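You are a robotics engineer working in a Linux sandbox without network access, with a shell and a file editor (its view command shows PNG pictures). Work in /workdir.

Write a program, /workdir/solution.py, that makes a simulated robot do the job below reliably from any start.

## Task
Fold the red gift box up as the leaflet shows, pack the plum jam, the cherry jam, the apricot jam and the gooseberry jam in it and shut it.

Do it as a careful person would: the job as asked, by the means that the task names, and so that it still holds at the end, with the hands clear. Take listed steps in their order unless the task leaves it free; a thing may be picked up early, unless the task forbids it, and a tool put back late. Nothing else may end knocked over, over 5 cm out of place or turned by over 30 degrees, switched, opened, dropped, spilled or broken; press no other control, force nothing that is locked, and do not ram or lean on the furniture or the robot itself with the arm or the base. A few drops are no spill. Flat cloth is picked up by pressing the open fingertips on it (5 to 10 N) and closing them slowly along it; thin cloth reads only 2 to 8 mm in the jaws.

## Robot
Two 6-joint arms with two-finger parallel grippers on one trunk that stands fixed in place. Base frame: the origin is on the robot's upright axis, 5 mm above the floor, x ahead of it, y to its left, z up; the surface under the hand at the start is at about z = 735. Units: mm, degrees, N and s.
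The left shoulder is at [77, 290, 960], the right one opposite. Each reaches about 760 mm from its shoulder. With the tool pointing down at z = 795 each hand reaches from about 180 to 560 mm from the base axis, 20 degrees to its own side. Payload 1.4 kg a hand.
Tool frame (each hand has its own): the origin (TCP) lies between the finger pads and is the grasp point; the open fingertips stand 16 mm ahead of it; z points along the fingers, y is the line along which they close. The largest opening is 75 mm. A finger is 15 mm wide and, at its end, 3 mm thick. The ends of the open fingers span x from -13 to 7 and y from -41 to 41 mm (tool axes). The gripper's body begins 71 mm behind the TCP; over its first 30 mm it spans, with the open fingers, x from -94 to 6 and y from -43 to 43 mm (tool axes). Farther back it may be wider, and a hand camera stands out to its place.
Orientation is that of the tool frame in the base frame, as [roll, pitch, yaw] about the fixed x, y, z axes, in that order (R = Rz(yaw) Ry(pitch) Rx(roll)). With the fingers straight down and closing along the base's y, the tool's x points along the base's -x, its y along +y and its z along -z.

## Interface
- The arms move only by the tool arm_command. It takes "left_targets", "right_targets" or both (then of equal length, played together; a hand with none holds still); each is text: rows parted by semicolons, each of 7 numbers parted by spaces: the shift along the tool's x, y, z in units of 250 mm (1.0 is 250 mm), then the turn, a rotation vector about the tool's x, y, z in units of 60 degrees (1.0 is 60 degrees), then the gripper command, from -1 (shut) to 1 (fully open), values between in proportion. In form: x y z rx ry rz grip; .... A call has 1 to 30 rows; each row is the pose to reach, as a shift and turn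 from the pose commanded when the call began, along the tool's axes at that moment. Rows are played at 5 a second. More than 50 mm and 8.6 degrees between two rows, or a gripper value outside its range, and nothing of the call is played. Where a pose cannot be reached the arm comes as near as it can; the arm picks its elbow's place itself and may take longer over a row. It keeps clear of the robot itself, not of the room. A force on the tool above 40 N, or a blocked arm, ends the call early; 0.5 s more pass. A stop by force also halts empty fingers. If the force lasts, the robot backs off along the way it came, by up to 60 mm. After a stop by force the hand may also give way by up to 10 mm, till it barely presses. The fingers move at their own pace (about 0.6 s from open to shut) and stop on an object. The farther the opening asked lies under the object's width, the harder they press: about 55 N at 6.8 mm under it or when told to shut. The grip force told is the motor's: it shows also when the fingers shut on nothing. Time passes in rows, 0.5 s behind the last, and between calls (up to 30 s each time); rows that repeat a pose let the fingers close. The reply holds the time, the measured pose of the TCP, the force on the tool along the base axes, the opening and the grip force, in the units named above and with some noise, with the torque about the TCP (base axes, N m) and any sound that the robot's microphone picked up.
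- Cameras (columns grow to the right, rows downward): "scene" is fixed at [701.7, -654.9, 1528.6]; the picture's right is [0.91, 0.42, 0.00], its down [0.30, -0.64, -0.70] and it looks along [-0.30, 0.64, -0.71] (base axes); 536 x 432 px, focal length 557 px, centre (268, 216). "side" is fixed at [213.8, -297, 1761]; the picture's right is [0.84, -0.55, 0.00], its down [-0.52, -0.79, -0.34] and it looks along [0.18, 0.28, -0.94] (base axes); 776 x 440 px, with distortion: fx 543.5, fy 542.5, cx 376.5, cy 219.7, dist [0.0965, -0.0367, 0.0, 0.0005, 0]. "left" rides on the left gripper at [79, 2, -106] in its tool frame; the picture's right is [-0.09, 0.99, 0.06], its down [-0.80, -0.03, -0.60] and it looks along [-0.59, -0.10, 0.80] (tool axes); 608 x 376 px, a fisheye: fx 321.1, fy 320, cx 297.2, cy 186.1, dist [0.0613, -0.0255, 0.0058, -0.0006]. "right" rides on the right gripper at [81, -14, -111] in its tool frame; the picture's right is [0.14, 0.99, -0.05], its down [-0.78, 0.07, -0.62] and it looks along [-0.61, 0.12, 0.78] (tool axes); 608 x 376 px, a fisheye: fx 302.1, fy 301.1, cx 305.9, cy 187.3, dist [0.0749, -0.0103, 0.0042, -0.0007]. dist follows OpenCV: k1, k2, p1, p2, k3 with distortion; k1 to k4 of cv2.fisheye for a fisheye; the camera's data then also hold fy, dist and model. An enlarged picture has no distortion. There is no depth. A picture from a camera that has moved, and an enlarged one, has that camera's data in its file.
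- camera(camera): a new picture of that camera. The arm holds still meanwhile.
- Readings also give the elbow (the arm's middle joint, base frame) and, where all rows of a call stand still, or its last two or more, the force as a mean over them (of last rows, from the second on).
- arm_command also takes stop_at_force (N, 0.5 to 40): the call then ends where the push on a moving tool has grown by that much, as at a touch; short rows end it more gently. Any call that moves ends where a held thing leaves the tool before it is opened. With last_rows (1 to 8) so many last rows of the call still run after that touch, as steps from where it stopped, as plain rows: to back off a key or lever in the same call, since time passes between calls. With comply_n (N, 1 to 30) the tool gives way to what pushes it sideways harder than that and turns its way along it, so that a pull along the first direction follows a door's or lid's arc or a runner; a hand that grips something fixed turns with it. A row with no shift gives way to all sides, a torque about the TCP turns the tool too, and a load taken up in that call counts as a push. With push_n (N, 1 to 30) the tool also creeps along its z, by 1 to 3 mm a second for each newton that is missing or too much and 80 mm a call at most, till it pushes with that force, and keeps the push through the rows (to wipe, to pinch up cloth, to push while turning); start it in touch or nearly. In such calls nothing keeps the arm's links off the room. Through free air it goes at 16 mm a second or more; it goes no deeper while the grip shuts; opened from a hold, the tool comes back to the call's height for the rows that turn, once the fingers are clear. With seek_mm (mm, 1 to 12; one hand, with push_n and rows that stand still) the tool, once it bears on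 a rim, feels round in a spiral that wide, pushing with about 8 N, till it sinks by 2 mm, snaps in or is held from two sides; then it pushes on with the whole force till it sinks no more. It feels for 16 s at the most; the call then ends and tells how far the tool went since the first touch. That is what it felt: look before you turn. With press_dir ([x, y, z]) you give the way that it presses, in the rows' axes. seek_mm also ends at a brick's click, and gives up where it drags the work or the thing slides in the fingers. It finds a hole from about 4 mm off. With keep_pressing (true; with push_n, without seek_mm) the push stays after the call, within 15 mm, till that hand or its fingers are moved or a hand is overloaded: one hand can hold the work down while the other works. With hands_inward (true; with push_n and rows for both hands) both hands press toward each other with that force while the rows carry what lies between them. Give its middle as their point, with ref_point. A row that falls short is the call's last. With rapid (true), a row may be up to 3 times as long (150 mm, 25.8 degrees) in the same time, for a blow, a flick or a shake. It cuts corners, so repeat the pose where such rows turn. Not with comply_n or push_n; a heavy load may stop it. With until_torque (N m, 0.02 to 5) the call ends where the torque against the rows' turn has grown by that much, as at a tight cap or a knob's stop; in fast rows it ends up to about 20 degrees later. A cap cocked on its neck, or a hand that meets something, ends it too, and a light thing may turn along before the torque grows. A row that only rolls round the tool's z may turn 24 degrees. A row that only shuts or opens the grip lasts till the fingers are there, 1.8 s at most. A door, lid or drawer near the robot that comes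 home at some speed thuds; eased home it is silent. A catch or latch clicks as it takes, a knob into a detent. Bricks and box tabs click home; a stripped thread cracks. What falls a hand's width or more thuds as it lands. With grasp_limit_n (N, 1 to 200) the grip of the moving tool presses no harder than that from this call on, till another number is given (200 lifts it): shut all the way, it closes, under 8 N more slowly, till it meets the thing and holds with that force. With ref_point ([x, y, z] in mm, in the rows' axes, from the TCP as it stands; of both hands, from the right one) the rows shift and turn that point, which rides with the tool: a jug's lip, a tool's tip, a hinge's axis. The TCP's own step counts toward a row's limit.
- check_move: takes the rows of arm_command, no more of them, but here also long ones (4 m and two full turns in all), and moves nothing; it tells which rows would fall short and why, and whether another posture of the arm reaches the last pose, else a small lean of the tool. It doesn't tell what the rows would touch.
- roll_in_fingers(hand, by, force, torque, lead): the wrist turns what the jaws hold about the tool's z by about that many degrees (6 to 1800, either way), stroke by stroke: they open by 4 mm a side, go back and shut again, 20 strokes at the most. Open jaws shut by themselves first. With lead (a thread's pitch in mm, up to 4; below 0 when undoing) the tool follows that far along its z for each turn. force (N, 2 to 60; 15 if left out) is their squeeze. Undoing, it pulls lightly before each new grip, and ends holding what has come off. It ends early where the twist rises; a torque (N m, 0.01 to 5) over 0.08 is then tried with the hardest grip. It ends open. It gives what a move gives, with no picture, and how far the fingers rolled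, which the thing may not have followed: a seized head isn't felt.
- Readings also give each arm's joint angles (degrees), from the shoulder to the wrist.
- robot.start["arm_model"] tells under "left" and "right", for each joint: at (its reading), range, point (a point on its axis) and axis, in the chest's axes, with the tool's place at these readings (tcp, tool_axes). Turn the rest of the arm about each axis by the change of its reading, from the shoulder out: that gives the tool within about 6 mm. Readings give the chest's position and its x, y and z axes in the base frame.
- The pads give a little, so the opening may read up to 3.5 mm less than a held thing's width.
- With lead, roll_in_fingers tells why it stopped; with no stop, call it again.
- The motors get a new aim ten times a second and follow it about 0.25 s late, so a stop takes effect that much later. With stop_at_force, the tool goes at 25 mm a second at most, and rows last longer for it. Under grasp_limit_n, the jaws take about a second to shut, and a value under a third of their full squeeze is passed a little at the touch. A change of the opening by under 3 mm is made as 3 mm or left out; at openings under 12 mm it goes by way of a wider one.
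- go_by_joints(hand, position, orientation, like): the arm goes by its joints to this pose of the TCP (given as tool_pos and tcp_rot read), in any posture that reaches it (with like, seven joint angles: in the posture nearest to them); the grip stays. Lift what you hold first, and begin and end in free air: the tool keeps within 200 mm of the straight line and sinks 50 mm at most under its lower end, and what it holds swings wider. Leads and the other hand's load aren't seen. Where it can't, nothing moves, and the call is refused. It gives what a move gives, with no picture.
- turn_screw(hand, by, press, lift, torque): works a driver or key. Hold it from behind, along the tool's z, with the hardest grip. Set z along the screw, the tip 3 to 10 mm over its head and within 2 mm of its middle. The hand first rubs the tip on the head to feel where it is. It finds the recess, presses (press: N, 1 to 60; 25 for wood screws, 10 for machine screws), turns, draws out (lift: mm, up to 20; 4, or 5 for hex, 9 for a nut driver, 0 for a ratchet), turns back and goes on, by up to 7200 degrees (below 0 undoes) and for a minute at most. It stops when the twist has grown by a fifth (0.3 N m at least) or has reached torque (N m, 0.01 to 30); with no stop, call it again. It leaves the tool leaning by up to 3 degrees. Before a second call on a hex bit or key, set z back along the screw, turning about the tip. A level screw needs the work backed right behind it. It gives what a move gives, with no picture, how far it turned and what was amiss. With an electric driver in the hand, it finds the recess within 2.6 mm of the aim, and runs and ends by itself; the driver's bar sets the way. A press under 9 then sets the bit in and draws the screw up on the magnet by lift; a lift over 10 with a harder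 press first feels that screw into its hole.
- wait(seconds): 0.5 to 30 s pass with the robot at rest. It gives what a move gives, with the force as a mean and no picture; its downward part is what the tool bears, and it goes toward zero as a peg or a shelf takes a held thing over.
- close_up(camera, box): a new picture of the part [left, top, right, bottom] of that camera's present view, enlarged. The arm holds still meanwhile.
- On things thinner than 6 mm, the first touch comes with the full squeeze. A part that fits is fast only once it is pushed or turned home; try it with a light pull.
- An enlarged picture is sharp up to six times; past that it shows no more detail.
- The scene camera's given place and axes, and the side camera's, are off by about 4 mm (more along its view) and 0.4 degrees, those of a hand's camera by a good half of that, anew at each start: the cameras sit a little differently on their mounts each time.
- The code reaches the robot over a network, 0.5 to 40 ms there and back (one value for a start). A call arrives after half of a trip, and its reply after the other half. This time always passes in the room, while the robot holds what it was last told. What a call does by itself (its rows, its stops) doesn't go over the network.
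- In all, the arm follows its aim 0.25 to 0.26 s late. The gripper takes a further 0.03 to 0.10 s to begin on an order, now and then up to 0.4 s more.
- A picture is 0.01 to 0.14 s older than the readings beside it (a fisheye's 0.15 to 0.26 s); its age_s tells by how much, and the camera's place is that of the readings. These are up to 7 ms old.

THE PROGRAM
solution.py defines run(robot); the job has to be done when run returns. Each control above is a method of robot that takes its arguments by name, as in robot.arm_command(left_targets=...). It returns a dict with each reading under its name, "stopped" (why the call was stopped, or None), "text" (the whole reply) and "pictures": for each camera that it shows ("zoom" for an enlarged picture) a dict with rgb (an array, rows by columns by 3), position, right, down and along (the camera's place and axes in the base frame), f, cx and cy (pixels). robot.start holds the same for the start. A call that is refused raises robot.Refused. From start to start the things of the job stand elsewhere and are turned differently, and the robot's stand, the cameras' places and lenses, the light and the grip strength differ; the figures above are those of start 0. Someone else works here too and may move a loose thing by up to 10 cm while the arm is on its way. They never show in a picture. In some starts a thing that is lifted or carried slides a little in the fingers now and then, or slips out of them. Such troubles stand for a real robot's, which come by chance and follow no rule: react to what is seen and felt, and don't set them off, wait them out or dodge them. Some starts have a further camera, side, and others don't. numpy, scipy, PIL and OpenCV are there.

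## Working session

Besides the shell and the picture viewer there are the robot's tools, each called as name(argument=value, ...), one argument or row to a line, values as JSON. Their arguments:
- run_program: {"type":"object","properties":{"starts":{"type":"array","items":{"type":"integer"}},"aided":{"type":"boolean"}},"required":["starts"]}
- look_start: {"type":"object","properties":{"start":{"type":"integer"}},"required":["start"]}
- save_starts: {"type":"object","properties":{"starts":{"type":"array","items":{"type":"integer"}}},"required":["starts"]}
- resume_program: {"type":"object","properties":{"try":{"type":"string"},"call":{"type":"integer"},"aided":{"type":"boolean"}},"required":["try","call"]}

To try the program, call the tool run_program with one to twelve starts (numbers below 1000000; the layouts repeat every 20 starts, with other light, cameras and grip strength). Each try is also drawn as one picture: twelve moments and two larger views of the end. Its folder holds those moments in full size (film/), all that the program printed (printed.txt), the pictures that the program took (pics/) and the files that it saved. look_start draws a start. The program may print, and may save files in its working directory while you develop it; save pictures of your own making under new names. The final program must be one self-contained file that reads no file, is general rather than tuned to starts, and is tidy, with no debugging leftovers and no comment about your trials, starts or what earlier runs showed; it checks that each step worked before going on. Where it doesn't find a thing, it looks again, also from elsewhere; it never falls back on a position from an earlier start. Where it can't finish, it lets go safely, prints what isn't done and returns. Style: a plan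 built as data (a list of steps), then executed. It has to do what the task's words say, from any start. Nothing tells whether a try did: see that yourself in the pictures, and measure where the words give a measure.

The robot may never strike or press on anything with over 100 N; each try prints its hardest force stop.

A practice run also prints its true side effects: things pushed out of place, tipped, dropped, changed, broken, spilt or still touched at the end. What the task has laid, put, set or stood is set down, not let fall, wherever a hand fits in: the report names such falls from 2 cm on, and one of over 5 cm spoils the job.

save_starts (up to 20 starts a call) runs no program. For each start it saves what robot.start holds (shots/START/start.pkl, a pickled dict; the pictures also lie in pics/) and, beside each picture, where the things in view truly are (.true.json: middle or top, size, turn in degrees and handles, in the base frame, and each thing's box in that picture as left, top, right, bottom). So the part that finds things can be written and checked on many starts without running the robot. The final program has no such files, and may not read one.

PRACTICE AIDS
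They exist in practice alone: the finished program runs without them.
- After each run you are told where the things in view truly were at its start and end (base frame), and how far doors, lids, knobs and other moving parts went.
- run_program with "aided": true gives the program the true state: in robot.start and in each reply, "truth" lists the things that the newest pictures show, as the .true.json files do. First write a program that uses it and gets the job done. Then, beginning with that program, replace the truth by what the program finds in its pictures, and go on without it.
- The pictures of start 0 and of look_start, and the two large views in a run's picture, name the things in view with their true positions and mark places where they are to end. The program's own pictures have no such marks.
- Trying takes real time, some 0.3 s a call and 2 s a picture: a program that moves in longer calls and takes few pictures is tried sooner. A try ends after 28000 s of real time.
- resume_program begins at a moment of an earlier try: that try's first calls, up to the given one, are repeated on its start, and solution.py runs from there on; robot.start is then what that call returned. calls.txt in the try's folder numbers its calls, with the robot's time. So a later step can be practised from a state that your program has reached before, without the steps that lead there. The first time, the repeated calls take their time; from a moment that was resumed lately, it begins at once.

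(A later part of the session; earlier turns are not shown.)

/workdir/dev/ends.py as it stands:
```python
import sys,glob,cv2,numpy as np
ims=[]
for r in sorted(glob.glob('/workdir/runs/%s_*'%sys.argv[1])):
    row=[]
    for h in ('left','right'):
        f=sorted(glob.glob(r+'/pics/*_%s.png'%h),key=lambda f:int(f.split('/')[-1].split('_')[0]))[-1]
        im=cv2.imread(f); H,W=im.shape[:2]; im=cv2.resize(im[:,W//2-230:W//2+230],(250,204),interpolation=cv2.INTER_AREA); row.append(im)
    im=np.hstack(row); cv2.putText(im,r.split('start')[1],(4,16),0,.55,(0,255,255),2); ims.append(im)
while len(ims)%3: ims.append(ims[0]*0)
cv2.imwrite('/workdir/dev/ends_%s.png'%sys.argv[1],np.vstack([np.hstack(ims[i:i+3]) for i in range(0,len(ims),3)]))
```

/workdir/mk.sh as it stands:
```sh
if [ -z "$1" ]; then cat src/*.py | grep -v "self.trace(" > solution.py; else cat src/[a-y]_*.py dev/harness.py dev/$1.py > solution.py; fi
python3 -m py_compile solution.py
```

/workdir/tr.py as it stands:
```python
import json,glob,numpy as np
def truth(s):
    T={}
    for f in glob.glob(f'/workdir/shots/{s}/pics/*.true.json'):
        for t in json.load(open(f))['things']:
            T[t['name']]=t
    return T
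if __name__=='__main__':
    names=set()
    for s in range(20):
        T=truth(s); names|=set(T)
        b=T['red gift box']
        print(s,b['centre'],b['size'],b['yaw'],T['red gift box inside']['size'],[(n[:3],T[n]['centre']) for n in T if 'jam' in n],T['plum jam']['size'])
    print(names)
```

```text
truly, at the start (base frame, mm): red gift box middle [425.0, 3.0, 733.0], turned 177.0 degrees; plum jam middle [651.0, -5.0, 760.0], turned 67.0 degrees; red gift box inside top [425.0, 1.0, 735.0], turned 177.0 degrees; cherry jam middle [626.0, -93.0, 760.0], turned -158.0 degrees; apricot jam middle [653.0, 79.0, 760.0], turned 142.0 degrees; gooseberry jam middle [634.0, -163.0, 760.0], turned -135.0 degrees; red gift box right lid wing middle [307.0, -193.0, 733.0], turned to 0.0 degrees (shut 90.0, open 0.0); red gift box lid middle [414.0, -196.0, 733.0], turned to 0.0 degrees (shut 90.0, open 0.0); red gift box lid flap middle [408.0, -288.0, 733.0], turned to 0.0 degrees (shut 90.0, open 0.0); red gift box right back ear middle [302.0, -92.0, 733.0], turned to 0.0 degrees (shut 90.0, open 0.0); red gift box back wall middle [419.0, -99.0, 733.0], turned to -0.0 degrees (shut 90.0, open 0.0); red gift box left lid wing middle [520.0, -205.0, 733.0], turned to 0.0 degrees (shut 90.0, open 0.0); red gift box right front ear middle [314.0, 112.0, 733.0], turned to -0.0 degrees (shut 90.0, open 0.0); red gift box right side middle [308.0, 9.0, 733.0], turned to 0.0 degrees (shut 90.0, open 0.0); red gift box left back ear middle [536.0, -105.0, 733.0], turned to 0.0 degrees (shut 90.0, open 0.0); red gift box front wall middle [431.0, 105.0, 733.0], turned to -0.0 degrees (shut 90.0, open 0.0)
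truly, at the end (base frame, mm): red gift box middle [370.0, 19.0, 733.0], turned 175.0 degrees; plum jam middle [331.0, -15.0, 756.0], turned 133.0 degrees; red gift box inside top [370.0, 17.0, 735.0], turned 175.0 degrees; cherry jam middle [398.0, -20.0, 756.0], turned 68.0 degrees; apricot jam middle [336.0, 57.0, 756.0], turned 3.0 degrees; gooseberry jam middle [408.0, 26.0, 756.0], turned -121.0 degrees; red gift box wall top middle [376.0, 92.0, 784.0], turned to 87.0 degrees (shut 90.0, open 0.0); red gift box right front ear middle [314.0, 97.0, 759.0], turned to 89.6 degrees (shut 90.0, open 0.0); red gift box front wall middle [376.0, 95.0, 759.0], turned to 89.4 degrees (shut 90.0, open 0.0); red gift box inner wall middle [376.0, 88.0, 759.0], turned to 92.2 degrees (shut 90.0, open 0.0); red gift box lid flap middle [376.0, 84.0, 764.0], turned to 87.8 degrees (shut 90.0, open 0.0); red gift box left front ear middle [438.0, 87.0, 759.0], turned to 89.6 degrees (shut 90.0, open 0.0); red gift box back wall middle [364.0, -59.0, 759.0], turned to 87.6 degrees (shut 90.0, open 0.0); red gift box right back ear middle [301.0, -49.0, 759.0], turned to 90.6 degrees (shut 90.0, open 0.0)
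truly, parts that move: red gift box right lid wing turns from 90 (shut) to 0 (open) degrees: 0 at the start, 0 to 172 on the way, 99.1 at the end; red gift box lid turns from 90 (shut) to 0 (open) degrees: 0 at the start, -0.1 to 91.8 on the way, 91.8 at the end; red gift box lid flap turns from 90 (shut) to 0 (open) degrees: 0 at the start, 0 to 121.2 on the way, 87.8 at the end; red gift box right back ear turns from 90 (shut) to 0 (open) degrees: 0 at the start, -11.6 to 172 on the way, 90.6 at the end; red gift box back wall turns from 90 (shut) to 0 (open) degrees: -0 at the start, -2.4 to 90.8 on the way, 87.6 at the end; red gift box left lid wing turns from 90 (shut) to 0 (open) degrees: 0 at the start, 0 to 172 on the way, 98.4 at the end; red gift box right front ear turns from 90 (shut) to 0 (open) degrees: -0 at the start, -11.6 to 132.3 on the way, 89.6 at the end; red gift box right side turns from 90 (shut) to 0 (open) degrees: 0 at the start, 0 to 140.2 on the way, 89.5 at the end
roll the front wall over till it locks: the creases are still too stiff
pack the cherry jam: the right arm stopped: stopped in row 7 (right hand): the held thing left the tool; the commanded pose is now the measured one
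The box is folded, packed and shut.

start 3016: the program ran to its end; ended at 2253 s after 1238 calls; force stops 0; side effects: none; picture: runs/103_start3016/film.png
truly, at the start (base frame, mm): red gift box middle [386.0, -31.0, 736.0], turned 179.0 degrees; plum jam middle [597.0, -182.0, 763.0], turned 37.0 degrees; red gift box inside top [386.0, -33.0, 738.0], turned 179.0 degrees; cherry jam middle [645.0, -10.0, 763.0], turned -122.0 degrees; apricot jam middle [617.0, -100.0, 763.0], turned 0.0 degrees; gooseberry jam middle [566.0, -290.0, 763.0], turned -155.0 degrees; red gift box right front ear middle [272.0, 74.0, 736.0], turned to -0.0 degrees (shut 90.0, open 0.0); red gift box right side middle [269.0, -28.0, 736.0], turned to 0.0 degrees (shut 90.0, open 0.0); red gift box right back ear middle [267.0, -130.0, 736.0], turned to 0.0 degrees (shut 90.0, open 0.0); red gift box right lid wing middle [275.0, -231.0, 736.0], turned to 0.0 degrees (shut 90.0, open 0.0); red gift box front wall middle [389.0, 71.0, 736.0], turned to -0.0 degrees (shut 90.0, open 0.0); red gift box wall top middle [390.0, 100.0, 736.0], turned to -0.0 degrees (shut 90.0, open 0.0); red gift box back wall middle [384.0, -133.0, 736.0], turned to -0.0 degrees (shut 90.0, open 0.0); red gift box lid middle [381.0, -230.0, 736.0], turned to 0.0 degrees (shut 90.0, open 0.0); red gift box inner wall middle [390.0, 128.0, 736.0], turned to -0.0 degrees (shut 90.0, open 0.0); red gift box lid flap middle [379.0, -323.0, 736.0], turned to 0.0 degrees (shut 90.0, open 0.0)
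truly, at the end (base frame, mm): red gift box middle [362.0, -23.0, 736.0], turned 174.0 degrees; plum jam middle [390.0, -58.0, 759.0], turned 137.0 degrees; red gift box inside top [362.0, -24.0, 738.0], turned 174.0 degrees; cherry jam middle [326.0, -42.0, 759.0], turned 63.0 degrees; apricot jam middle [324.0, 2.0, 759.0], turned 87.0 degrees; gooseberry jam middle [391.0, -6.0, 759.0], turned -114.0 degrees; red gift box back wall middle [354.0, -100.0, 762.0], turned to 87.7 degrees (shut 90.0, open 0.0); red gift box right back ear middle [292.0, -89.0, 762.0], turned to 89.9 degrees (shut 90.0, open 0.0); red gift box left back ear middle [418.0, -102.0, 762.0], turned to 90.0 degrees (shut 90.0, open 0.0); red gift box wall top middle [369.0, 50.0, 788.0], turned to 88.4 degrees (shut 90.0, open 0.0); red gift box right front ear middle [307.0, 56.0, 762.0], turned to 89.6 degrees (shut 90.0, open 0.0); red gift box front wall middle [369.0, 54.0, 762.0], turned to 89.4 degrees (shut 90.0, open 0.0); red gift box inner wall middle [369.0, 47.0, 762.0], turned to 90.8 degrees (shut 90.0, open 0.0); red gift box lid flap middle [368.0, 42.0, 765.0], turned to 86.8 degrees (shut 90.0, open 0.0)
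truly, parts that move: red gift box right front ear turns from 90 (shut) to 0 (open) degrees: -0 at the start, -10.1 to 137.4 on the way, 89.6 at the end; red gift box right side turns from 90 (shut) to 0 (open) degrees: 0 at the start, 0 to 139.5 on the way, 89.4 at the end; red gift box right back ear turns from 90 (shut) to 0 (open) degrees: 0 at the start, -10.1 to 172 on the way, 89.9 at the end; red gift box right lid wing turns from 90 (shut) to 0 (open) degrees: 0 at the start, 0 to 172 on the way, 99.1 at the end; red gift box front wall turns from 90 (shut) to 0 (open) degrees: -0 at the start, -1.1 to 92.9 on the way, 89.4 at the end; red gift box wall top turns from 90 (shut) to 0 (open) degrees: -0 at the start, -0.3 to 90.2 on the way, 88.4 at the end; red gift box back wall turns from 90 (shut) to 0 (open) degrees: -0 at the start, -1.3 to 90.8 on the way, 87.7 at the end; red gift box lid turns from 90 (shut) to 0 (open) degrees: 0 at the start, -0.1 to 92.9 on the way, 92.9 at the end
roll the front wall over till it locks: the creases are still too stiff
The box is folded, packed and shut.

start 3017: the program ran to its end; ended at 2193 s after 1285 calls; force stops 0; side effects: none; picture: runs/103_start3017/film.png
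truly, at the start (base frame, mm): red gift box middle [267.0, -5.0, 747.0], turned 175.0 degrees; plum jam middle [469.0, -108.0, 775.0], turned -30.0 degrees; red gift box inside top [267.0, -7.0, 749.0], turned 175.0 degrees; cherry jam middle [484.0, -193.0, 775.0], turned 9.0 degrees; apricot jam middle [485.0, -245.0, 775.0], turned 151.0 degrees; gooseberry jam middle [509.0, -343.0, 775.0], turned -170.0 degrees; red gift box lid flap middle [243.0, -296.0, 747.0], turned to 0.0 degrees (shut 90.0, open 0.0); red gift box left lid wing middle [356.0, -216.0, 747.0], turned to 0.0 degrees (shut 90.0, open 0.0); red gift box lid middle [250.0, -204.0, 747.0], turned to 0.0 degrees (shut 90.0, open 0.0); jam board middle [493.0, -210.0, 750.0], turned 102.0 degrees; red gift box right lid wing middle [144.0, -198.0, 747.0], turned to 0.0 degrees (shut 90.0, open 0.0); red gift box inner wall middle [280.0, 154.0, 747.0], turned to -0.0 degrees (shut 90.0, open 0.0); red gift box left back ear middle [375.0, -116.0, 747.0], turned to 0.0 degrees (shut 90.0, open 0.0); red gift box back wall middle [258.0, -107.0, 747.0], turned to -0.0 degrees (shut 90.0, open 0.0); red gift box wall top middle [278.0, 125.0, 747.0], turned to -0.0 degrees (shut 90.0, open 0.0); red gift box front wall middle [275.0, 97.0, 747.0], turned to -0.0 degrees (shut 90.0, open 0.0)
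truly, at the end (base frame, mm): red gift box middle [358.0, 52.0, 747.0], turned 173.0 degrees; plum jam middle [315.0, 20.0, 770.0], turned -45.0 degrees; red gift box inside top [358.0, 50.0, 749.0], turned 173.0 degrees; cherry jam middle [382.0, 16.0, 770.0], turned 104.0 degrees; apricot jam middle [322.0, 75.0, 770.0], turned -159.0 degrees; gooseberry jam middle [388.0, 67.0, 770.0], turned -84.0 degrees; red gift box right front ear middle [305.0, 133.0, 773.0], turned to 89.6 degrees (shut 90.0, open 0.0); red gift box wall top middle [367.0, 125.0, 798.0], turned to 89.3 degrees (shut 90.0, open 0.0); jam board middle [497.0, -210.0, 750.0], turned 101.0 degrees; red gift box front wall middle [368.0, 128.0, 773.0], turned to 89.4 degrees (shut 90.0, open 0.0); red gift box inner wall middle [367.0, 121.0, 773.0], turned to 89.9 degrees (shut 90.0, open 0.0); red gift box lid flap middle [366.0, 117.0, 777.0], turned to 87.2 degrees (shut 90.0, open 0.0); red gift box left front ear middle [429.0, 117.0, 773.0], turned to 89.6 degrees (shut 90.0, open 0.0); red gift box right side middle [267.0, 64.0, 773.0], turned to 89.9 degrees (shut 90.0, open 0.0); red gift box right lid wing middle [274.0, 59.0, 779.0], turned to 98.7 degrees (shut 90.0, open 0.0); red gift box lid middle [357.0, 45.0, 798.0], turned to 92.5 degrees (shut 90.0, open 0.0)
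truly, parts that move: red gift box lid flap turns from 90 (shut) to 0 (open) degrees: 0 at the start, 0 to 114.6 on the way, 87.2 at the end; red gift box left lid wing turns from 90 (shut) to 0 (open) degrees: 0 at the start, 0 to 172 on the way, 98.4 at the end; red gift box lid turns from 90 (shut) to 0 (open) degrees: 0 at the start, -0.1 to 92.5 on the way, 92.5 at the end; red gift box right lid wing turns from 90 (shut) to 0 (open) degrees: 0 at the start, 0 to 172 on the way, 98.7 at the end; red gift box inner wall turns from 90 (shut) to 0 (open) degrees: -0 at the start, -0 to 120.9 on the way, 89.9 at the end; red gift box left back ear turns from 90 (shut) to 0 (open) degrees: 0 at the start, -11.4 to 172 on the way, 89.5 at the end; red gift box back wall turns from 90 (shut) to 0 (open) degrees: -0 at the start, -0.2 to 90.8 on the way, 87.6 at the end; red gift box wall top turns from 90 (shut) to 0 (open) degrees: -0 at the start, -0.1 to 90.7 on the way, 89.3 at the end
raise the right side: the left arm stopped: out of reach
raise the right side: the left arm stopped: stopped in row 1 (left hand): the arm was blocked (hand on something outside); the commanded pose is now the measured one
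The box is folded, packed and shut.

start 3018: the program ran to its end; ended at 2270 s after 1256 calls; force stops 0; side effects: none; picture: runs/103_start3018/film.png
truly, at the start (base frame, mm): red gift box middle [394.0, 39.0, 735.0], turned 173.0 degrees; plum jam middle [569.0, -99.0, 762.0], turned 50.0 degrees; red gift box inside top [393.0, 37.0, 737.0], turned 173.0 degrees; cherry jam middle [554.0, -194.0, 762.0], turned 14.0 degrees; apricot jam middle [562.0, -36.0, 762.0], turned 120.0 degrees; gooseberry jam middle [588.0, 46.0, 762.0], turned 38.0 degrees; red gift box lid middle [370.0, -159.0, 735.0], turned to 0.0 degrees (shut 90.0, open 0.0); red gift box right front ear middle [289.0, 155.0, 735.0], turned to -0.0 degrees (shut 90.0, open 0.0); red gift box right side middle [277.0, 53.0, 735.0], turned to 0.0 degrees (shut 90.0, open 0.0); red gift box lid flap middle [359.0, -251.0, 735.0], turned to 0.0 degrees (shut 90.0, open 0.0); red gift box right lid wing middle [264.0, -150.0, 735.0], turned to 0.0 degrees (shut 90.0, open 0.0); red gift box front wall middle [406.0, 141.0, 735.0], turned to -0.0 degrees (shut 90.0, open 0.0); red gift box wall top middle [409.0, 169.0, 735.0], turned to -0.0 degrees (shut 90.0, open 0.0); red gift box back wall middle [382.0, -63.0, 735.0], turned to -0.0 degrees (shut 90.0, open 0.0); red gift box left lid wing middle [475.0, -175.0, 735.0], turned to 0.0 degrees (shut 90.0, open 0.0); red gift box inner wall middle [412.0, 197.0, 735.0], turned to -0.0 degrees (shut 90.0, open 0.0)
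truly, at the end (base frame, mm): red gift box middle [359.0, 11.0, 735.0], turned 174.0 degrees; plum jam middle [321.0, -21.0, 757.0], turned 30.0 degrees; red gift box inside top [359.0, 10.0, 737.0], turned 174.0 degrees; cherry jam middle [386.0, -24.0, 757.0], turned 101.0 degrees; apricot jam middle [323.0, 46.0, 757.0], turned 40.0 degrees; gooseberry jam middle [390.0, 38.0, 757.0], turned 0.0 degrees; red gift box wall top middle [366.0, 85.0, 786.0], turned to 85.6 degrees (shut 90.0, open 0.0); red gift box right front ear middle [304.0, 91.0, 761.0], turned to 89.6 degrees (shut 90.0, open 0.0); red gift box front wall middle [367.0, 88.0, 761.0], turned to 89.5 degrees (shut 90.0, open 0.0); red gift box inner wall middle [366.0, 81.0, 762.0], turned to 93.6 degrees (shut 90.0, open 0.0); red gift box lid flap middle [366.0, 77.0, 761.0], turned to 86.9 degrees (shut 90.0, open 0.0); red gift box back wall middle [351.0, -65.0, 761.0], turned to 88.7 degrees (shut 90.0, open 0.0); red gift box right back ear middle [289.0, -55.0, 761.0], turned to 89.5 degrees (shut 90.0, open 0.0); red gift box left front ear middle [428.0, 78.0, 760.0], turned to 89.6 degrees (shut 90.0, open 0.0); red gift box left back ear middle [414.0, -68.0, 760.0], turned to 90.0 degrees (shut 90.0, open 0.0)
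truly, parts that move: red gift box lid turns from 90 (shut) to 0 (open) degrees: 0 at the start, -0.2 to 93 on the way, 93 at the end; red gift box right front ear turns from 90 (shut) to 0 (open) degrees: -0 at the start, -10.5 to 126.1 on the way, 89.6 at the end; red gift box right side turns from 90 (shut) to 0 (open) degrees: 0 at the start, 0 to 139.7 on the way, 89.5 at the end; red gift box lid flap turns from 90 (shut) to 0 (open) degrees: 0 at the start, 0 to 114.8 on the way, 86.9 at the end; red gift box right lid wing turns from 90 (shut) to 0 (open) degrees: 0 at the start, 0 to 172 on the way, 99 at the end; red gift box front wall turns from 90 (shut) to 0 (open) degrees: -0 at the start, -1.5 to 91.5 on the way, 89.5 at the end; red gift box wall top turns from 90 (shut) to 0 (open) degrees: -0 at the start, -0.2 to 89 on the way, 85.6 at the end; red gift box back wall turns from 90 (shut) to 0 (open) degrees: -0 at the start, -1 to 90.8 on the way, 88.7 at the end
raise the left side: the right arm stopped: stopped in row 1 (right hand): the arm was blocked (hand on something outside); the commanded pose is now the measured one
roll the front wall over till it locks: the creases are still too stiff
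The box is folded, packed and shut.

start 3019: the program ran to its end; ended at 2187 s after 1205 calls; force stops 0; side effects: none; picture: runs/103_start3019/film.png
truly, at the start (base frame, mm): red gift box middle [297.0, -62.0, 746.0], turned -179.0 degrees; plum jam middle [498.0, -173.0, 773.0], turned 39.0 degrees; red gift box inside top [297.0, -64.0, 748.0], turned -179.0 degrees; cherry jam middle [522.0, -250.0, 773.0], turned -131.0 degrees; apricot jam middle [538.0, -32.0, 773.0], turned -43.0 degrees; gooseberry jam middle [518.0, -101.0, 773.0], turned -26.0 degrees; red gift box front wall middle [296.0, 40.0, 746.0], turned to -0.0 degrees (shut 90.0, open 0.0); red gift box wall top middle [296.0, 69.0, 746.0], turned to -0.0 degrees (shut 90.0, open 0.0); red gift box inner wall middle [295.0, 97.0, 746.0], turned to -0.0 degrees (shut 90.0, open 0.0); red gift box right front ear middle [179.0, 39.0, 746.0], turned to -0.0 degrees (shut 90.0, open 0.0); red gift box lid middle [299.0, -262.0, 746.0], turned to 0.0 degrees (shut 90.0, open 0.0); red gift box left front ear middle [413.0, 41.0, 746.0], turned to -0.0 degrees (shut 90.0, open 0.0); red gift box back wall middle [298.0, -165.0, 746.0], turned to -0.0 degrees (shut 90.0, open 0.0); red gift box right side middle [180.0, -64.0, 746.0], turned to 0.0 degrees (shut 90.0, open 0.0); red gift box left lid wing middle [406.0, -264.0, 746.0], turned to 0.0 degrees (shut 90.0, open 0.0); red gift box left back ear middle [415.0, -163.0, 746.0], turned to 0.0 degrees (shut 90.0, open 0.0)
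truly, at the end (base frame, mm): red gift box middle [377.0, 11.0, 746.0], turned 180.0 degrees; plum jam middle [338.0, -21.0, 768.0], turned 83.0 degrees; red gift box inside top [377.0, 10.0, 748.0], turned 180.0 degrees; cherry jam middle [408.0, -21.0, 768.0], turned 8.0 degrees; apricot jam middle [335.0, 54.0, 768.0], turned -79.0 degrees; gooseberry jam middle [407.0, 31.0, 768.0], turned 41.0 degrees; red gift box wall top middle [378.0, 85.0, 797.0], turned to 86.8 degrees (shut 90.0, open 0.0); red gift box right front ear middle [315.0, 85.0, 772.0], turned to 89.6 degrees (shut 90.0, open 0.0); red gift box front wall middle [378.0, 88.0, 772.0], turned to 89.4 degrees (shut 90.0, open 0.0); red gift box inner wall middle [378.0, 81.0, 772.0], turned to 92.4 degrees (shut 90.0, open 0.0); red gift box lid flap middle [378.0, 77.0, 770.0], turned to 85.5 degrees (shut 90.0, open 0.0); red gift box left front ear middle [440.0, 85.0, 772.0], turned to 89.6 degrees (shut 90.0, open 0.0); red gift box right back ear middle [314.0, -62.0, 772.0], turned to 89.5 degrees (shut 90.0, open 0.0); red gift box back wall middle [377.0, -66.0, 772.0], turned to 88.0 degrees (shut 90.0, open 0.0); jam board middle [520.0, -132.0, 749.0], turned -94.0 degrees
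truly, parts that move: red gift box front wall turns from 90 (shut) to 0 (open) degrees: -0 at the start, -1.4 to 92.8 on the way, 89.4 at the end; red gift box wall top turns from 90 (shut) to 0 (open) degrees: -0 at the start, -0.2 to 89.7 on the way, 86.8 at the end; red gift box inner wall turns from 90 (shut) to 0 (open) degrees: -0 at the start, -0 to 121.9 on the way, 92.4 at the end; red gift box right front ear turns from 90 (shut) to 0 (open) degrees: -0 at the start, -12.2 to 136 on the way, 89.6 at the end; red gift box lid turns from 90 (shut) to 0 (open) degrees: 0 at the start, -0.2 to 94.3 on the way, 94.3 at the end; red gift box left front ear turns from 90 (shut) to 0 (open) degrees: -0 at the start, -14.2 to 133.5 on the way, 89.6 at the end; red gift box back wall turns from 90 (shut) to 0 (open) degrees: -0 at the start, -1.1 to 90.8 on the way, 88 at the end; red gift box right side turns from 90 (shut) to 0 (open) degrees: 0 at the start, 0 to 140.4 on the way, 89.6 at the end
The box is folded, packed and shut.
```

```bash
cd /workdir; d=runs/103_start3010; sed -n '2700,2750p' $d/calls.txt | cut -c1-130; ls $d/pics | grep png | sort -n | tail -12 | tr '\n' ' '; cat dev/env2.py
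```

```text
2700 4557.9 s close_up
2701 4557.9 s close_up
2702 4561.5 s arm_command
2703 4563.0 s wait
2704 4563.0 s camera
2705 4565.8 s arm_command
2706 4567.3 s wait
2707 4567.3 s camera
2708 4570.6 s arm_command
2709 4572.9 s arm_command
2710 4574.4 s wait
2711 4574.4 s camera
2712 4576.8 s arm_command
2713 4581.8 s arm_command
2714 4583.3 s arm_command
2715 4584.8 s arm_command
2716 4586.1 s arm_command
2717 4587.1 s arm_command
2718 4587.9 s arm_command
2719 4588.6 s arm_command
2720 4589.9 s arm_command
2721 4592.4 s arm_command
2722 4596.2 s arm_command
2723 4596.2 s close_up
2724 4596.2 s close_up
2725 4599.7 s arm_command
2726 4601.2 s wait
2727 4601.2 s camera
2728 4604.0 s arm_command
2729 4605.5 s wait
2730 4605.5 s camera
2731 4608.8 s arm_command
2732 4611.2 s arm_command
2733 4612.7 s wait
2734 4612.7 s camera
2735 4615.0 s arm_command
2736 4615.4 s close_up
2737 4615.4 s close_up
2738 4618.9 s arm_command
2739 4620.4 s wait
2740 4620.4 s camera
2741 4623.2 s arm_command
2742 4624.7 s wait
2743 4624.7 s camera
2744 4628.0 s arm_command
2745 4630.6 s arm_command
2746 4632.1 s wait
2747 4632.1 s camera
2748 4634.6 s arm_command
2749 4640.6 s arm_command
2750 4642.1 s arm_command
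2989_left.png 2993_right.png 3005_zoom.png 3006_zoom.png 3009_left.png 3012_left.png 3016_right.png 3018_zoom.png 3019_zoom.png 3022_left.png 3025_left.png 3029_right.png import sys,glob,pickle,time; sys.path.insert(0,'/workdir')
for f in sorted(glob.glob('/workdir/src/[a-y]_*.py')): exec(compile(open(f).read(),f,'exec'))
np.set_printoptions(suppress=True,precision=1,linewidth=200)
from tr import truth
SAVED=list(range(20))+list(range(20,420,21))
def shot(s): return pickle.load(open(f'/workdir/shots/{s}/start.pkl','rb'))
exec(open('/workdir/dev/viz.py').read())

class Fake:
    def __init__(s,n=16): s.start=shot(n)
def offline(cls,n=16):
    g=cls(Fake(n)); g.world.mean[2]=736.
    for h in HANDS:
        q=g.solve(h,g.parked(h)); r=np.zeros(7); r[JOINTS]=q*g.arms[h].signs+[0,0,90,90,90,0]; g.reading[h+'_joint angles']=r
    return g
FLAT={n:0 for n in HINGES}
def why(g,h,aims,other=None):
    for a in aims:
      q0=g.solve(h,a)
      for q in([q0,q0+g.give(h,q0,a)] if a.force.any() else [q0]):
        r=arm_balls(g.arms[h].forward(q),a.gap); body=r[14:]; m=HANDS[h=='left']
        o=arm_balls(g.arms[m].forward(g.solve(m,other) if other else g.joints(m)),other.gap if other else 0)
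        print(h[0],q.round(),'slack %d shelf %d mate %d table %d'%(g.arms[h].slack(q),gap_to_shelf(r),gap_between(r,o),np.min(body[:,2]-body[:,3])-736))

class DryRobot:
    """Plays calls on the kinematic model only."""
    class Refused(Exception): pass
    def __init__(s,n=16): s.start=shot(n); s.g=None
    def arm_command(s,**k):
        h='left' if 'left_targets' in k else 'right'; r=np.array(k[h+'_targets'].split(';')[-1].split(),float); a=s.g.arms[h]; f=a.forward(s.g.hands[h].told)
        q=a.inverse(f.tcp+f.tool@r[:3]*250,f.tool@turn(r[3:6],60)); j=np.zeros(7); j[JOINTS]=q*a.signs+[0,0,90,90,90,0]
        return {'stopped':None,'text':'',h+'_joint angles':j,h+'_finger_gap':(r[6]+1)*37.5}
    def wait(s,**k): return {'stopped':None,'text':''}
    go_by_joints=wait
def dry(x,n=16):
    G=globals(); exec(open('/workdir/dev/harness.py').read(),G); exec(compile(open(f'/workdir/dev/{x}.py').read(),x,'exec'),G)
    rs=G['restore']; r=DryRobot(n)
    def restore2(*a): r.g=G['g']=rs(*a); return r.g
    G['restore']=restore2; G['checkpoint']=lambda *a:None
    G['run'](r)

def load(f,cls=None):
    """A dumped look: the rig with its estimate, the prepared views and the record."""
    d=pickle.load(open(f,'rb')); s=int(re.search(r'start(\d+)',f)[1]); g=(cls or Packer)(Fake(s%20)); w=g.world; w.mean,w.cov=d['mean'].copy(),d['cov'].copy()
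    if 'bias' not in d:
        d0=pickle.load(open(sorted(glob.glob(f.rsplit('/',1)[0]+'/look*.pkl'))[0],'rb')); b=d0['T']['red gift box']
        d['bias']=d0['before'][0][:4]-np.r_[b['centre'],wrap(b['yaw']-180)]; w.mean[[0,1,3]]+=d['bias'][[0,1,3]]
    vs=[View(*v) for v in d['views']]
    for v in vs: w.prepare(v,w.box.cloud())
    return g,vs,d

def planner(f):
    """An offline rig in the state of a dumped look."""
    d=pickle.load(open(f,'rb')); s=int(re.search(r'start(\d+)',f)[1]); g=offline(Packer,s%20); g.world.mean=d.get('got',d['mean']).copy(); g.things,g.cargo,g.jars,g.jar_size=d['things'],d['cargo'],d['jars'],d['jar_size']
    g.table_edge=pickle.load(open(glob.glob(f.rsplit('/',1)[0]+'/ck*.pkl')[0],'rb'))['g']['table_edge']; return g
def looks(r): return sorted(glob.glob(f'/workdir/runs/{r}/look*.pkl'))
```

```bash
cd /workdir; blk(){ awk "/^== $2 /,/^cpu/" runs/$1/log.txt | cut -c1-${3:-700}; }; blk 097_start2014 4 330; cat src/d_watch.py
```

```text
== 4 fold the left front ear in
slide [353. -55.  -6.]: |: box=366,-15,-5 l(-7,-37,2 g70)|: box=364,-30,-6 l(-7,-38,2 g70)|: box=362,-42,-6 l(-7,-40,2 g70)|
look  s 0.92 p0.7/-0.0 front-3 inner+6 
slide [353. -55.  -6.]: |:  l(-8,-36,2 g70)|:  l(-9,-38,2 g70)|: box=361,-47,-6 l(-10,-38,2 g70)|
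look  s 0.92 p1.0/-0.1 front-3 inner+7 
slide [353. -55.  -6.]: |:  l(-10,-36,2 g70)|: box=360,-47,-6 l(-9,-37,2 g70)|: box=359,-50,-6 l(-9,-37,2 g70)|
look  s 0.93 p0.1/-0.1 front-3 inner+7 
slide [353. -55.  -6.]: |:  l(-8,-36,2 g70)|:  l(-8,-36,2 g70)|:  l(-8,-36,2 g70)|
look  s 0.94 p0.1/-0.1 front-3 inner+6 
slide [353. -55.  -6.]: |:  l(-8,-35,2 g70)|:  l(-8,-36,2 g70)|:  l(-8,-37,2 g70)|
look  s 0.94 p0.3/-0.1 front-3 inner+7 
slide [353. -55.  -6.]: |:  l(-9,-35,2 g70)|:  l(-9,-35,2 g70)|:  l(-9,-36,2 g70)|
look  s 0.93 p0.3/-0.1 front-3 inner+7 
slide [353. -55.  -6.]: |:  l(-8,-36,2 g70)|:  l(-9,-36,2 g70)|:  l(-8,-37,2 g70)|
look  s 0.94 p0.5/-0.0 front-3 inner+7 
slide [353. -55.  -6.]: |:  l(-8,-36,2 g70)|:  l(-8,-36,2 g70)|:  l(-8,-37,2 g70)|
look  s 0.94 p0.7/-0.0 inner+6 
fold the left front ear in: the box doesn't slide where it should

look  s 0.98 p1.0/0.0 inner+4 
:  l(93,86,27 g70)|:  l(96,91,27 g67)|: LFE=34 l(80,84,23 g48)|: LS=84 LFE=66 l(71,78,23 g28)|: back=-1 lid=1 LS=87 LFE=100 l(61,66,22 g5)|: LFE=114 l(63,58,21 g5)|: LS=89 LFE=127 l(65,50,21 g5)|: back=-2 lid=2 LFE=132 l(66,47,20 g6)|
look box=358,-49,-6 back=0 lid=0 LS=83 LFE=78 s 0.98 p0.9/0.3 
cpu 19 [ck 616 4]
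# ---------------------------------------------------------------- looking

JAMS = ("plum", "cherry", "apricot", "gooseberry")
JAM_TINTS = np.array([0.27, 0.52, 0.54, 0.38]) * np.exp(1j * np.radians([-22, 1, 29, 66]))
TABLE = np.array(list(itertools.product(range(180, 721, 5), range(-450, 401, 5))), float)
LOOKOUTS = [(560, 150), (560, -50), (560, -250), (380, -200), (380, 100)]  # views of these cover all of it


class Watcher(Rig):
    """The robot, keeping track of the box and the jars."""

    # Offset along the blank, yaw, tilt, way of the tilt and height of the views that gauge an arm.
    GAUGE_VIEWS = [(0, 0, 15, 0, 230), (0, 80, 25, 70, 190), (40, 35, 40, 0, 170),
                   (30, 60, 25, -60, 200), (0, -80, 25, -70, 190), (-40, -60, 25, 60, 200)]
    # Yaw and tilt of the views of the box; each hand leans toward its own end of it.
    GLANCES = {"left": [(-90, 20), (0, 25)], "right": [(0, 12)]}

    def __init__(self, robot):
        super().__init__(robot)
        self.table_edge = None
        self.lost = False  # whether the last look failed to make the box out
        self.jars, self.jar_size = {}, np.array([43.0, 41.0])  # those that aren't packed yet
        self.tints = JAM_TINTS
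        self.berth = 9  # the room that is left round them
        self.lifted = None  # the one that was lifted and hasn't been set down since
        self.missed = NONE  # where a hand's camera last missed one; if it is found there again, it is there

    def rate_jars(self, views, jars, slack):
        """How well the views bear out jars that rest on the table or on something thin."""
        foot = jars[:, 2] - np.where(jars[:, 3] > 0, jars[:, 5], jars[:, 6]) / 2 - self.world.mean[2]
        gold = tint_of(views, partial(on_jars, LID_PATCHES, jars))
        return (support(views, partial(on_jars, JAR_EDGES, jars), slack) - ((foot - 2) / 16) ** 4
                - np.sum((jars[:, 5:] - self.jar_size) ** 2, 1) / 1500 - np.maximum(0.15 - gold.imag, 0))

    def seek_jars(self, views, spots):
        """What looks like jars at some spots of the table, with its rating, the best first."""
        width, height = self.jar_size
        cells = np.c_[spots, np.tile([self.world.mean[2] + height / 2, 0, 0, width, height], (len(spots), 1))]
        cells = cells[in_batches(lambda some: tint_of(views, partial(on_jars, LID_PATCHES, some), abs), cells) > 0.1]
        rate, found = partial(self.rate_jars, views), []
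        for poses in ([(-1, 0, 0), (6, 0, 0)], [((width - height) / 2, 90, heading) for heading in range(0, 360, 30)]):
            jars = cells + np.pad(poses, ((0, 0), (2, 2)))[:, None]
            ratings = np.array([in_batches(rate, each, 3) for each in jars])
            cells = cells[np.argsort(ratings.max(0))[-1500:]]
            for _ in range(min(8, len(cells))):
                guess = jars.reshape(-1, 7)[ratings.argmax()]
                ratings[norm((jars - guess)[..., :2]) < 15] = -1
                found.append(climb(rate, guess, [2.5, 2.5, 2.5, 0, guess[3] / 8, 1.2, 1.2]))
        kept = []
        for rating, jar in sorted(found, key=first, reverse=True):
            if all(norm((jar - better)[:3]) > 32 for _, better in kept):
                kept.append((rating, jar))
        return kept

    def name_jars(self, views, spots):
        """The jams that are seen at some spots, told apart by their tints and by where they ought to be."""
        seen = self.seek_jars(views, spots)
        if not seen:
            return {}
        ratings, jars = map(np.array, zip(*seen))
        places = [self.world.box.at(*self.cargo[name].mean(0)) if name in self.cargo else self.jars.get(name, NONE)[:3]
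                  for name in JAMS]
        doubt = np.where(jars[:, 3:4], 0.5, 0.25)  # much has the outline of a lying jar, little that of a standing one
        merit = (ratings[:, None] - doubt * abs([jam_tint(views, jar) for jar in jars] - self.tints)
                 + 0.06 * (cdist(jars[:, :3], places) < 20))
        pairs = zip(*linear_sum_assignment(-np.maximum(merit, 0.2)))
        return {JAMS[k]: jars[i] for i, k in pairs if merit[i, k] > 0.21}

    def overview(self, targets):
        """Views of some places on the table, by the fixed cameras and by both hands."""
        targets = np.c_[targets, np.full(len(targets), self.world.mean[2] + 30)]
        views = [self.snap(source, np.vstack([targets - [90, 90, 0], targets + [90, 90, 0]])) for source in self.fixed]
        for hand in HANDS:
            for target in targets:
                with suppress(Trouble):
                    views.append(self.peer(hand, target, 0, 0, 0, 230, 90))
            self.park(hand)
        for view in views:
            self.world.prepare(view, targets)
        return views

    def find_jars(self):
        """Look for the jams where they last were and in the box; if anything is amiss, all over the table."""
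        box = self.world.box
        places = np.array([jar[:2] for jar in self.jars.values()] + [box.place[:2]])
        apart = places[~np.triu(cdist(places, places) < 110, 1).any(1)][:-1]
        inside = [box.place[:2] + [0, shift] for shift in (45, -45) if box.locked]
        near, wide = (apart, TABLE[cdist(TABLE, places).min(1) < 120]), (LOOKOUTS, TABLE)
        for targets, spots in [near, wide] if len(self.jars | self.cargo) == len(JAMS) else [wide]:
            views = self.overview([*targets, *inside])
            for view in views:
                view.hide(box)
            self.note_jars(self.name_jars(views, spots))
            if sorted([*self.jars, *self.cargo]) == sorted(JAMS):
                break
        if len(self.jars | self.cargo) < len(JAMS):
            raise Trouble("not all of the jams are in sight")
        if "board" not in self.things:
            self.jar_size = np.mean([jar[5:] for jar in self.jars.values()], 0)
            self.tints = np.hstack([jam_tint(views, self.jars[name]) for name in JAMS])
            self.find_board(views)

    def find_board(self, views):
        places = np.array([jar[:2] for jar in self.jars.values()])
        boards = np.array([(*middle + [cosd(yaw) * along, sind(yaw) * along], self.world.mean[2] + 6, yaw, 322, 65)
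                           for place in places for middle in place + [[-8, 0], [-4, 0], [0, 0], [4, 0], [8, 0]]
                           for yaw in np.arange(40, 140, 1.5) for along in range(-140, 141, 10)])

        def rate(guesses, slack):
            return support(views, partial(board_outline, guesses), slack) - norm(guesses[:, 4:] - [322, 65]) / 500

        _, board = climb(rate, boards[in_batches(rate, boards, 3).argmax()], [3, 5, 0, 1, 6, 2])
        top = board_outline(board[None])[0][0]
        self.things["board"] = ConvexHull(np.vstack([top, top - 14 * Z]))

    def note_jars(self, seen):
        """Enter jars as things to keep off, or as the box's cargo; packed ones may be out of sight."""
        box, self.jars = self.world.box, {}
        drum = np.array([[cosd(a), sind(a), z] for a in range(0, 360, 30) for z in (0, 1)])
        size = self.jar_size[[0, 0, 1]] / 2
        for name, jar in seen.items():
            if all(abs(box.local(jar[:3])) < [78, 60, 36]):
                self.cargo[name] = box.local(jar[:3]) + drum * size
                self.things.pop(name, None)
                if jar[3] or name == self.lifted:  # it fell there, and is still to be stood in its place
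                    self.jars[name] = jar
            elif name not in self.cargo:
                self.jars[name] = jar
                self.things[name] = ConvexHull(jar[:3] + np.vstack([drum * (size + self.berth), -drum[1::2] * size]))

    def spot_jar(self, hand, jar):
        """Tell from just above a jar where exactly it is, unless the box hides it from there."""
        self.wait(0.6)
        view = self.snap(hand)
        self.world.prepare(view, jar[None, :3])
        view.hide(self.world.box)
        rate = partial(self.rate_jars, [view])
        grid = jar + [(x, y, 0, 0, 0, 0, 0) for x, y in itertools.product(range(-27, 28, 3), repeat=2)]
        rating, seen = climb(rate, grid[rate(grid, 2).argmax()], [2, 2, 0, 0, jar[3] / 20, 0, 0])
        shown = view.shows(on_jars(JAR_EDGES, jar[None], view.camera.place)[0]).mean() > 0.5
        if rating < 0.22 and shown and norm(jar[:3] - self.missed) > 6:
            self.missed = jar[:3]
            raise Trouble("the jar isn't where it was")
        return (jar if rating < 0.17 else seen)[:3]

    def views_of_box(self, margin=0):
        box = self.world.box
        cloud = box.cloud()
        low, high = box.local(cloud).min(0), box.local(cloud).max(0)
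        around = np.vstack([cloud - [margin, margin, 0], cloud + [margin, margin, 40]])
        views = [self.snap(source, around) for source in self.fixed]
        for hand, glances in self.GLANCES.items():
            for yaw, tilt in glances:
                target = box.at(0, high[1] - 110 if yaw else (low[1] + high[1]) / 2, 0.3 * high[2])
                bearing, toward = self.bearing(hand, target) - box.yaw, -90 * self.arms[hand].signs[0]
                with suppress(NoRoom):
                    views.append(self.peer(hand, target, yaw - bearing, tilt, toward - bearing, 270, 60))
            self.park(hand)
        for view in views:
            self.world.prepare(view, around if margin else cloud)
        return views

    def look(self, *names):
        """See where the box is, after the given hinges were bent; if it isn't found so, search more widely."""
        world, self.lost = self.world, True
        known = world.mean.copy()
        for margin in (0, 120):
            views, box = self.views_of_box(margin), world.box
            for reach, hinges in ((0, names), (130, names), (0, HINGES), (130, HINGES))[not names:]:
                if reach:
                    world.locate(views, box.place, reach, box.yaw + np.arange(-40, 41, 4))
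                if world.track(views, hinges) > 0.65:
                    self.lost = False
                    return
                world.mean = known.copy()
        raise Trouble("the box can't be made out")

    def find_blank(self):
        """Find the flat blank roughly; its outline tells which way round it lies."""
        table = np.array(list(itertools.product(range(150, 560, 10), range(-450, 350, 10), [self.world.mean[2]])))
        for targets in (LOOKOUTS[-2:], LOOKOUTS):
            views, found = [self.snap(source) for source in self.fixed] + self.overview(targets), []
            for yaws in np.arange(-45, 315, 5).reshape(4, -1):
                world = World(self.arms)
                for view in views:
                    world.prepare(view, table)
                world.locate(views, table.mean(0), 300, yaws)
                found.append((world.fit(views, reaches=(25, 25, 16, 10, 6, 3, 2)), world))
            share, world = max(found, key=first)
            if share > 0.7:
                return world
        raise Trouble("the blank isn't in sight")

    def survey(self):
        """Gauge the cameras and both arms on the outline of the flat blank."""
        self.world = World(self.arms)
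        self.park(*HANDS)
        world = self.world = self.find_blank()
        views = [self.snap(source, world.box.cloud()) for source in self.fixed]
        for view in views:
            world.prepare(view, world.box.cloud())
        world.fit(views)
        for hand in HANDS:
            box = world.box
            middle = min((20, -90), key=lambda v: norm(box.at(0, v, 0) - self.arms[hand].foot))
            for along, *angles in self.GAUGE_VIEWS:
                with suppress(Trouble):
                    views.append(self.peer(hand, box.at(0, middle + along, 0), *angles))
                    world.prepare(views[-1], world.box.cloud())
                    world.fit(views[-1:], reaches=(25, 16, 10, 6, 3, 2))
            self.park(hand)
        rough = world.mean
        world = self.world = World(self.arms)
        world.mean[[0, 1, 3]] = rough[[0, 1, 3]]
        if world.fit(views, reaches=(6, 4, 3, 2, 1.5), start=rough) < 0.85:
            raise Trouble("the pictures of the blank don't agree")
        self.table_edge = world.box.cloud()[:, 0].min() - 8
```

```bash
cd /workdir; python3 dev/ends.py 103; cat dev/x25.py; sed 's/0,4)/0,9)/' dev/x25.py > dev/x26.py; cat dev/x26.py; sh mk.sh x26
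```

```text
def run(robot):
    g=restore(J,robot,None); logged(lambda: steps(g,0,4))
def run(robot):
    g=restore(J,robot,None); logged(lambda: steps(g,0,9))
```

View /workdir/dev/ends_103.png

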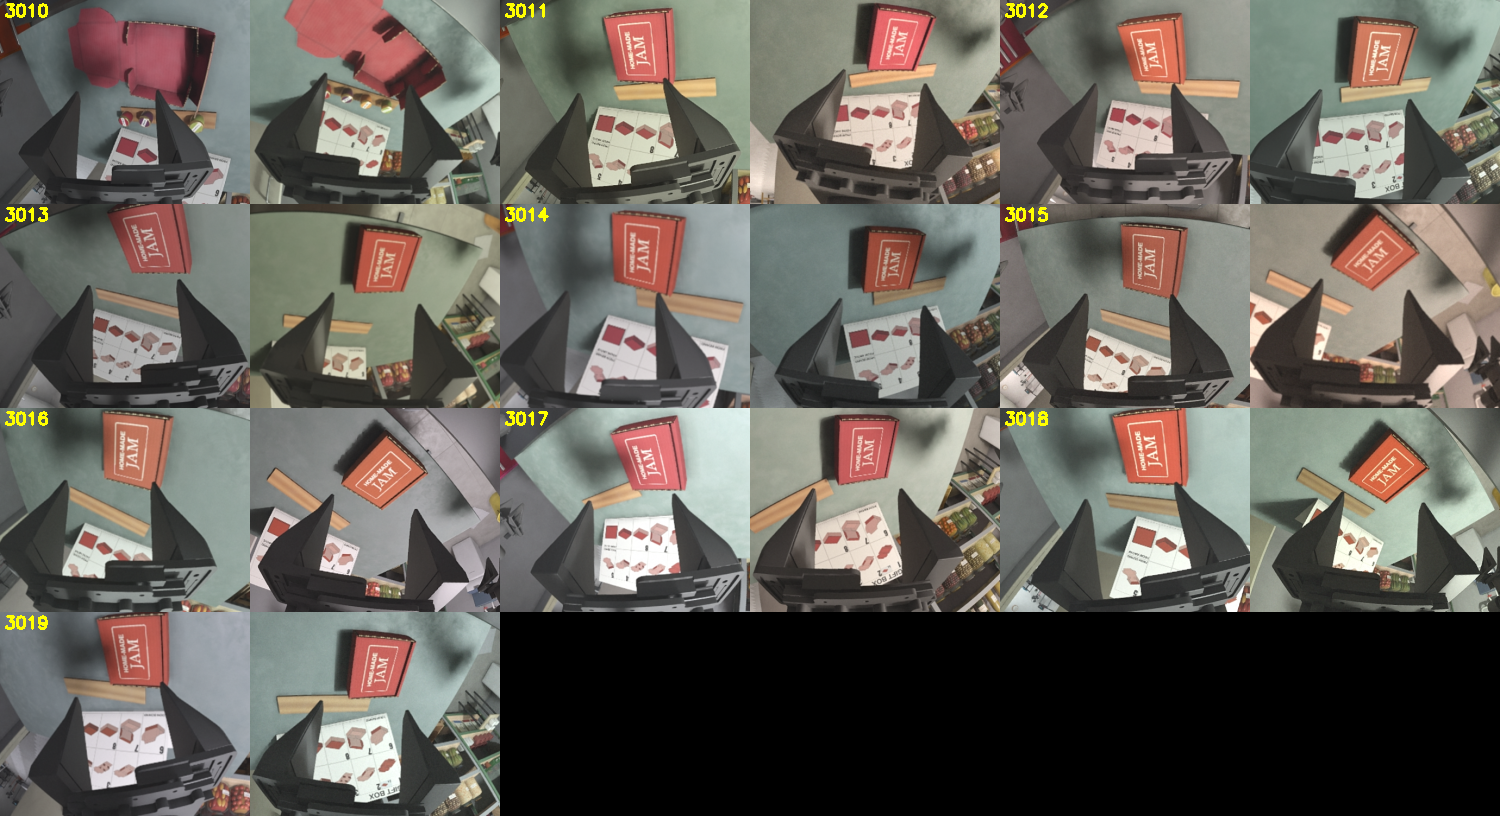

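run_program(
  starts=[3010],
  aided=true,
)

```text
start 3010: the program ran to its end; ended at 1019 s after 585 calls; force stops 0; side effects: none; picture: runs/104_start3010/film.png
truly, at the start (base frame, mm): red gift box middle [323.0, -49.0, 747.0], turned 166.0 degrees; plum jam middle [550.0, -84.0, 772.0], turned 155.0 degrees; red gift box inside top [323.0, -51.0, 749.0], turned 166.0 degrees; cherry jam middle [560.0, -159.0, 772.0], turned -177.0 degrees; apricot jam middle [551.0, -11.0, 772.0], turned -4.0 degrees; gooseberry jam middle [545.0, 73.0, 772.0], turned 148.0 degrees; red gift box wall top middle [356.0, 78.0, 747.0], turned to -0.0 degrees (shut 90.0, open 0.0); red gift box front wall middle [349.0, 50.0, 747.0], turned to -0.0 degrees (shut 90.0, open 0.0); red gift box left lid wing middle [376.0, -272.0, 747.0], turned to 0.0 degrees (shut 90.0, open 0.0); red gift box inner wall middle [363.0, 105.0, 747.0], turned to -0.0 degrees (shut 90.0, open 0.0); red gift box left back ear middle [411.0, -177.0, 747.0], turned to 0.0 degrees (shut 90.0, open 0.0); red gift box right front ear middle [235.0, 79.0, 747.0], turned to -0.0 degrees (shut 90.0, open 0.0); red gift box lid middle [274.0, -242.0, 747.0], turned to -0.0 degrees (shut 90.0, open 0.0); red gift box back wall middle [298.0, -148.0, 747.0], turned to -0.0 degrees (shut 90.0, open 0.0); red gift box right side middle [210.0, -20.0, 747.0], turned to 0.0 degrees (shut 90.0, open 0.0); red gift box left front ear middle [462.0, 21.0, 747.0], turned to -0.0 degrees (shut 90.0, open 0.0)
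truly, at the end (base frame, mm): red gift box middle [352.0, -19.0, 748.0], turned 168.0 degrees; plum jam middle [550.0, -84.0, 772.0], turned 155.0 degrees; red gift box inside top [352.0, -21.0, 749.0], turned 168.0 degrees; cherry jam middle [560.0, -159.0, 772.0], turned -177.0 degrees; apricot jam middle [551.0, -11.0, 772.0], turned -4.0 degrees; gooseberry jam middle [545.0, 73.0, 772.0], turned 148.0 degrees; red gift box lid flap middle [290.0, -304.0, 748.0], turned to 0.0 degrees (shut 90.0, open 0.0); red gift box lid middle [310.0, -214.0, 748.0], turned to -0.0 degrees (shut 90.0, open 0.0); red gift box left lid wing middle [413.0, -239.0, 748.0], turned to 0.1 degrees (shut 90.0, open 0.0); red gift box right lid wing middle [205.0, -194.0, 748.0], turned to 0.1 degrees (shut 90.0, open 0.0); red gift box back wall middle [330.0, -119.0, 748.0], turned to 0.0 degrees (shut 90.0, open 0.0); red gift box inner wall middle [375.0, 84.0, 819.0], turned to 19.0 degrees (shut 90.0, open 0.0); red gift box left back ear middle [401.0, -109.0, 776.0], turned to 80.9 degrees (shut 90.0, open 0.0); red gift box wall top middle [376.0, 87.0, 791.0], turned to 27.9 degrees (shut 90.0, open 0.0); red gift box right back ear middle [271.0, -80.0, 776.0], turned to 82.5 degrees (shut 90.0, open 0.0); red gift box right front ear middle [305.0, 71.0, 776.0], turned to 82.1 degrees (shut 90.0, open 0.0)
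truly, parts that move: red gift box wall top turns from 90 (shut) to 0 (open) degrees: -0 at the start, -0.2 to 52.1 on the way, 27.9 at the end; red gift box front wall turns from 90 (shut) to 0 (open) degrees: -0 at the start, -1.1 to 92.3 on the way, 52.2 at the end; red gift box left lid wing turns from 90 (shut) to 0 (open) degrees: 0 at the start, 0 to 0.1 on the way, 0.1 at the end; red gift box inner wall turns from 90 (shut) to 0 (open) degrees: -0 at the start, -0 to 37.8 on the way, 19 at the end; red gift box left back ear turns from 90 (shut) to 0 (open) degrees: 0 at the start, -12.4 to 136.5 on the way, 80.9 at the end; red gift box right front ear turns from 90 (shut) to 0 (open) degrees: -0 at the start, -18 to 136.3 on the way, 82.1 at the end; red gift box lid turns from 90 (shut) to 0 (open) degrees: -0 at the start, -0.1 to 0.2 on the way, -0 at the end; red gift box back wall turns from 90 (shut) to 0 (open) degrees: -0 at the start, -0 to 0.4 on the way, 0 at the end
True 09:51:52 837s []
```

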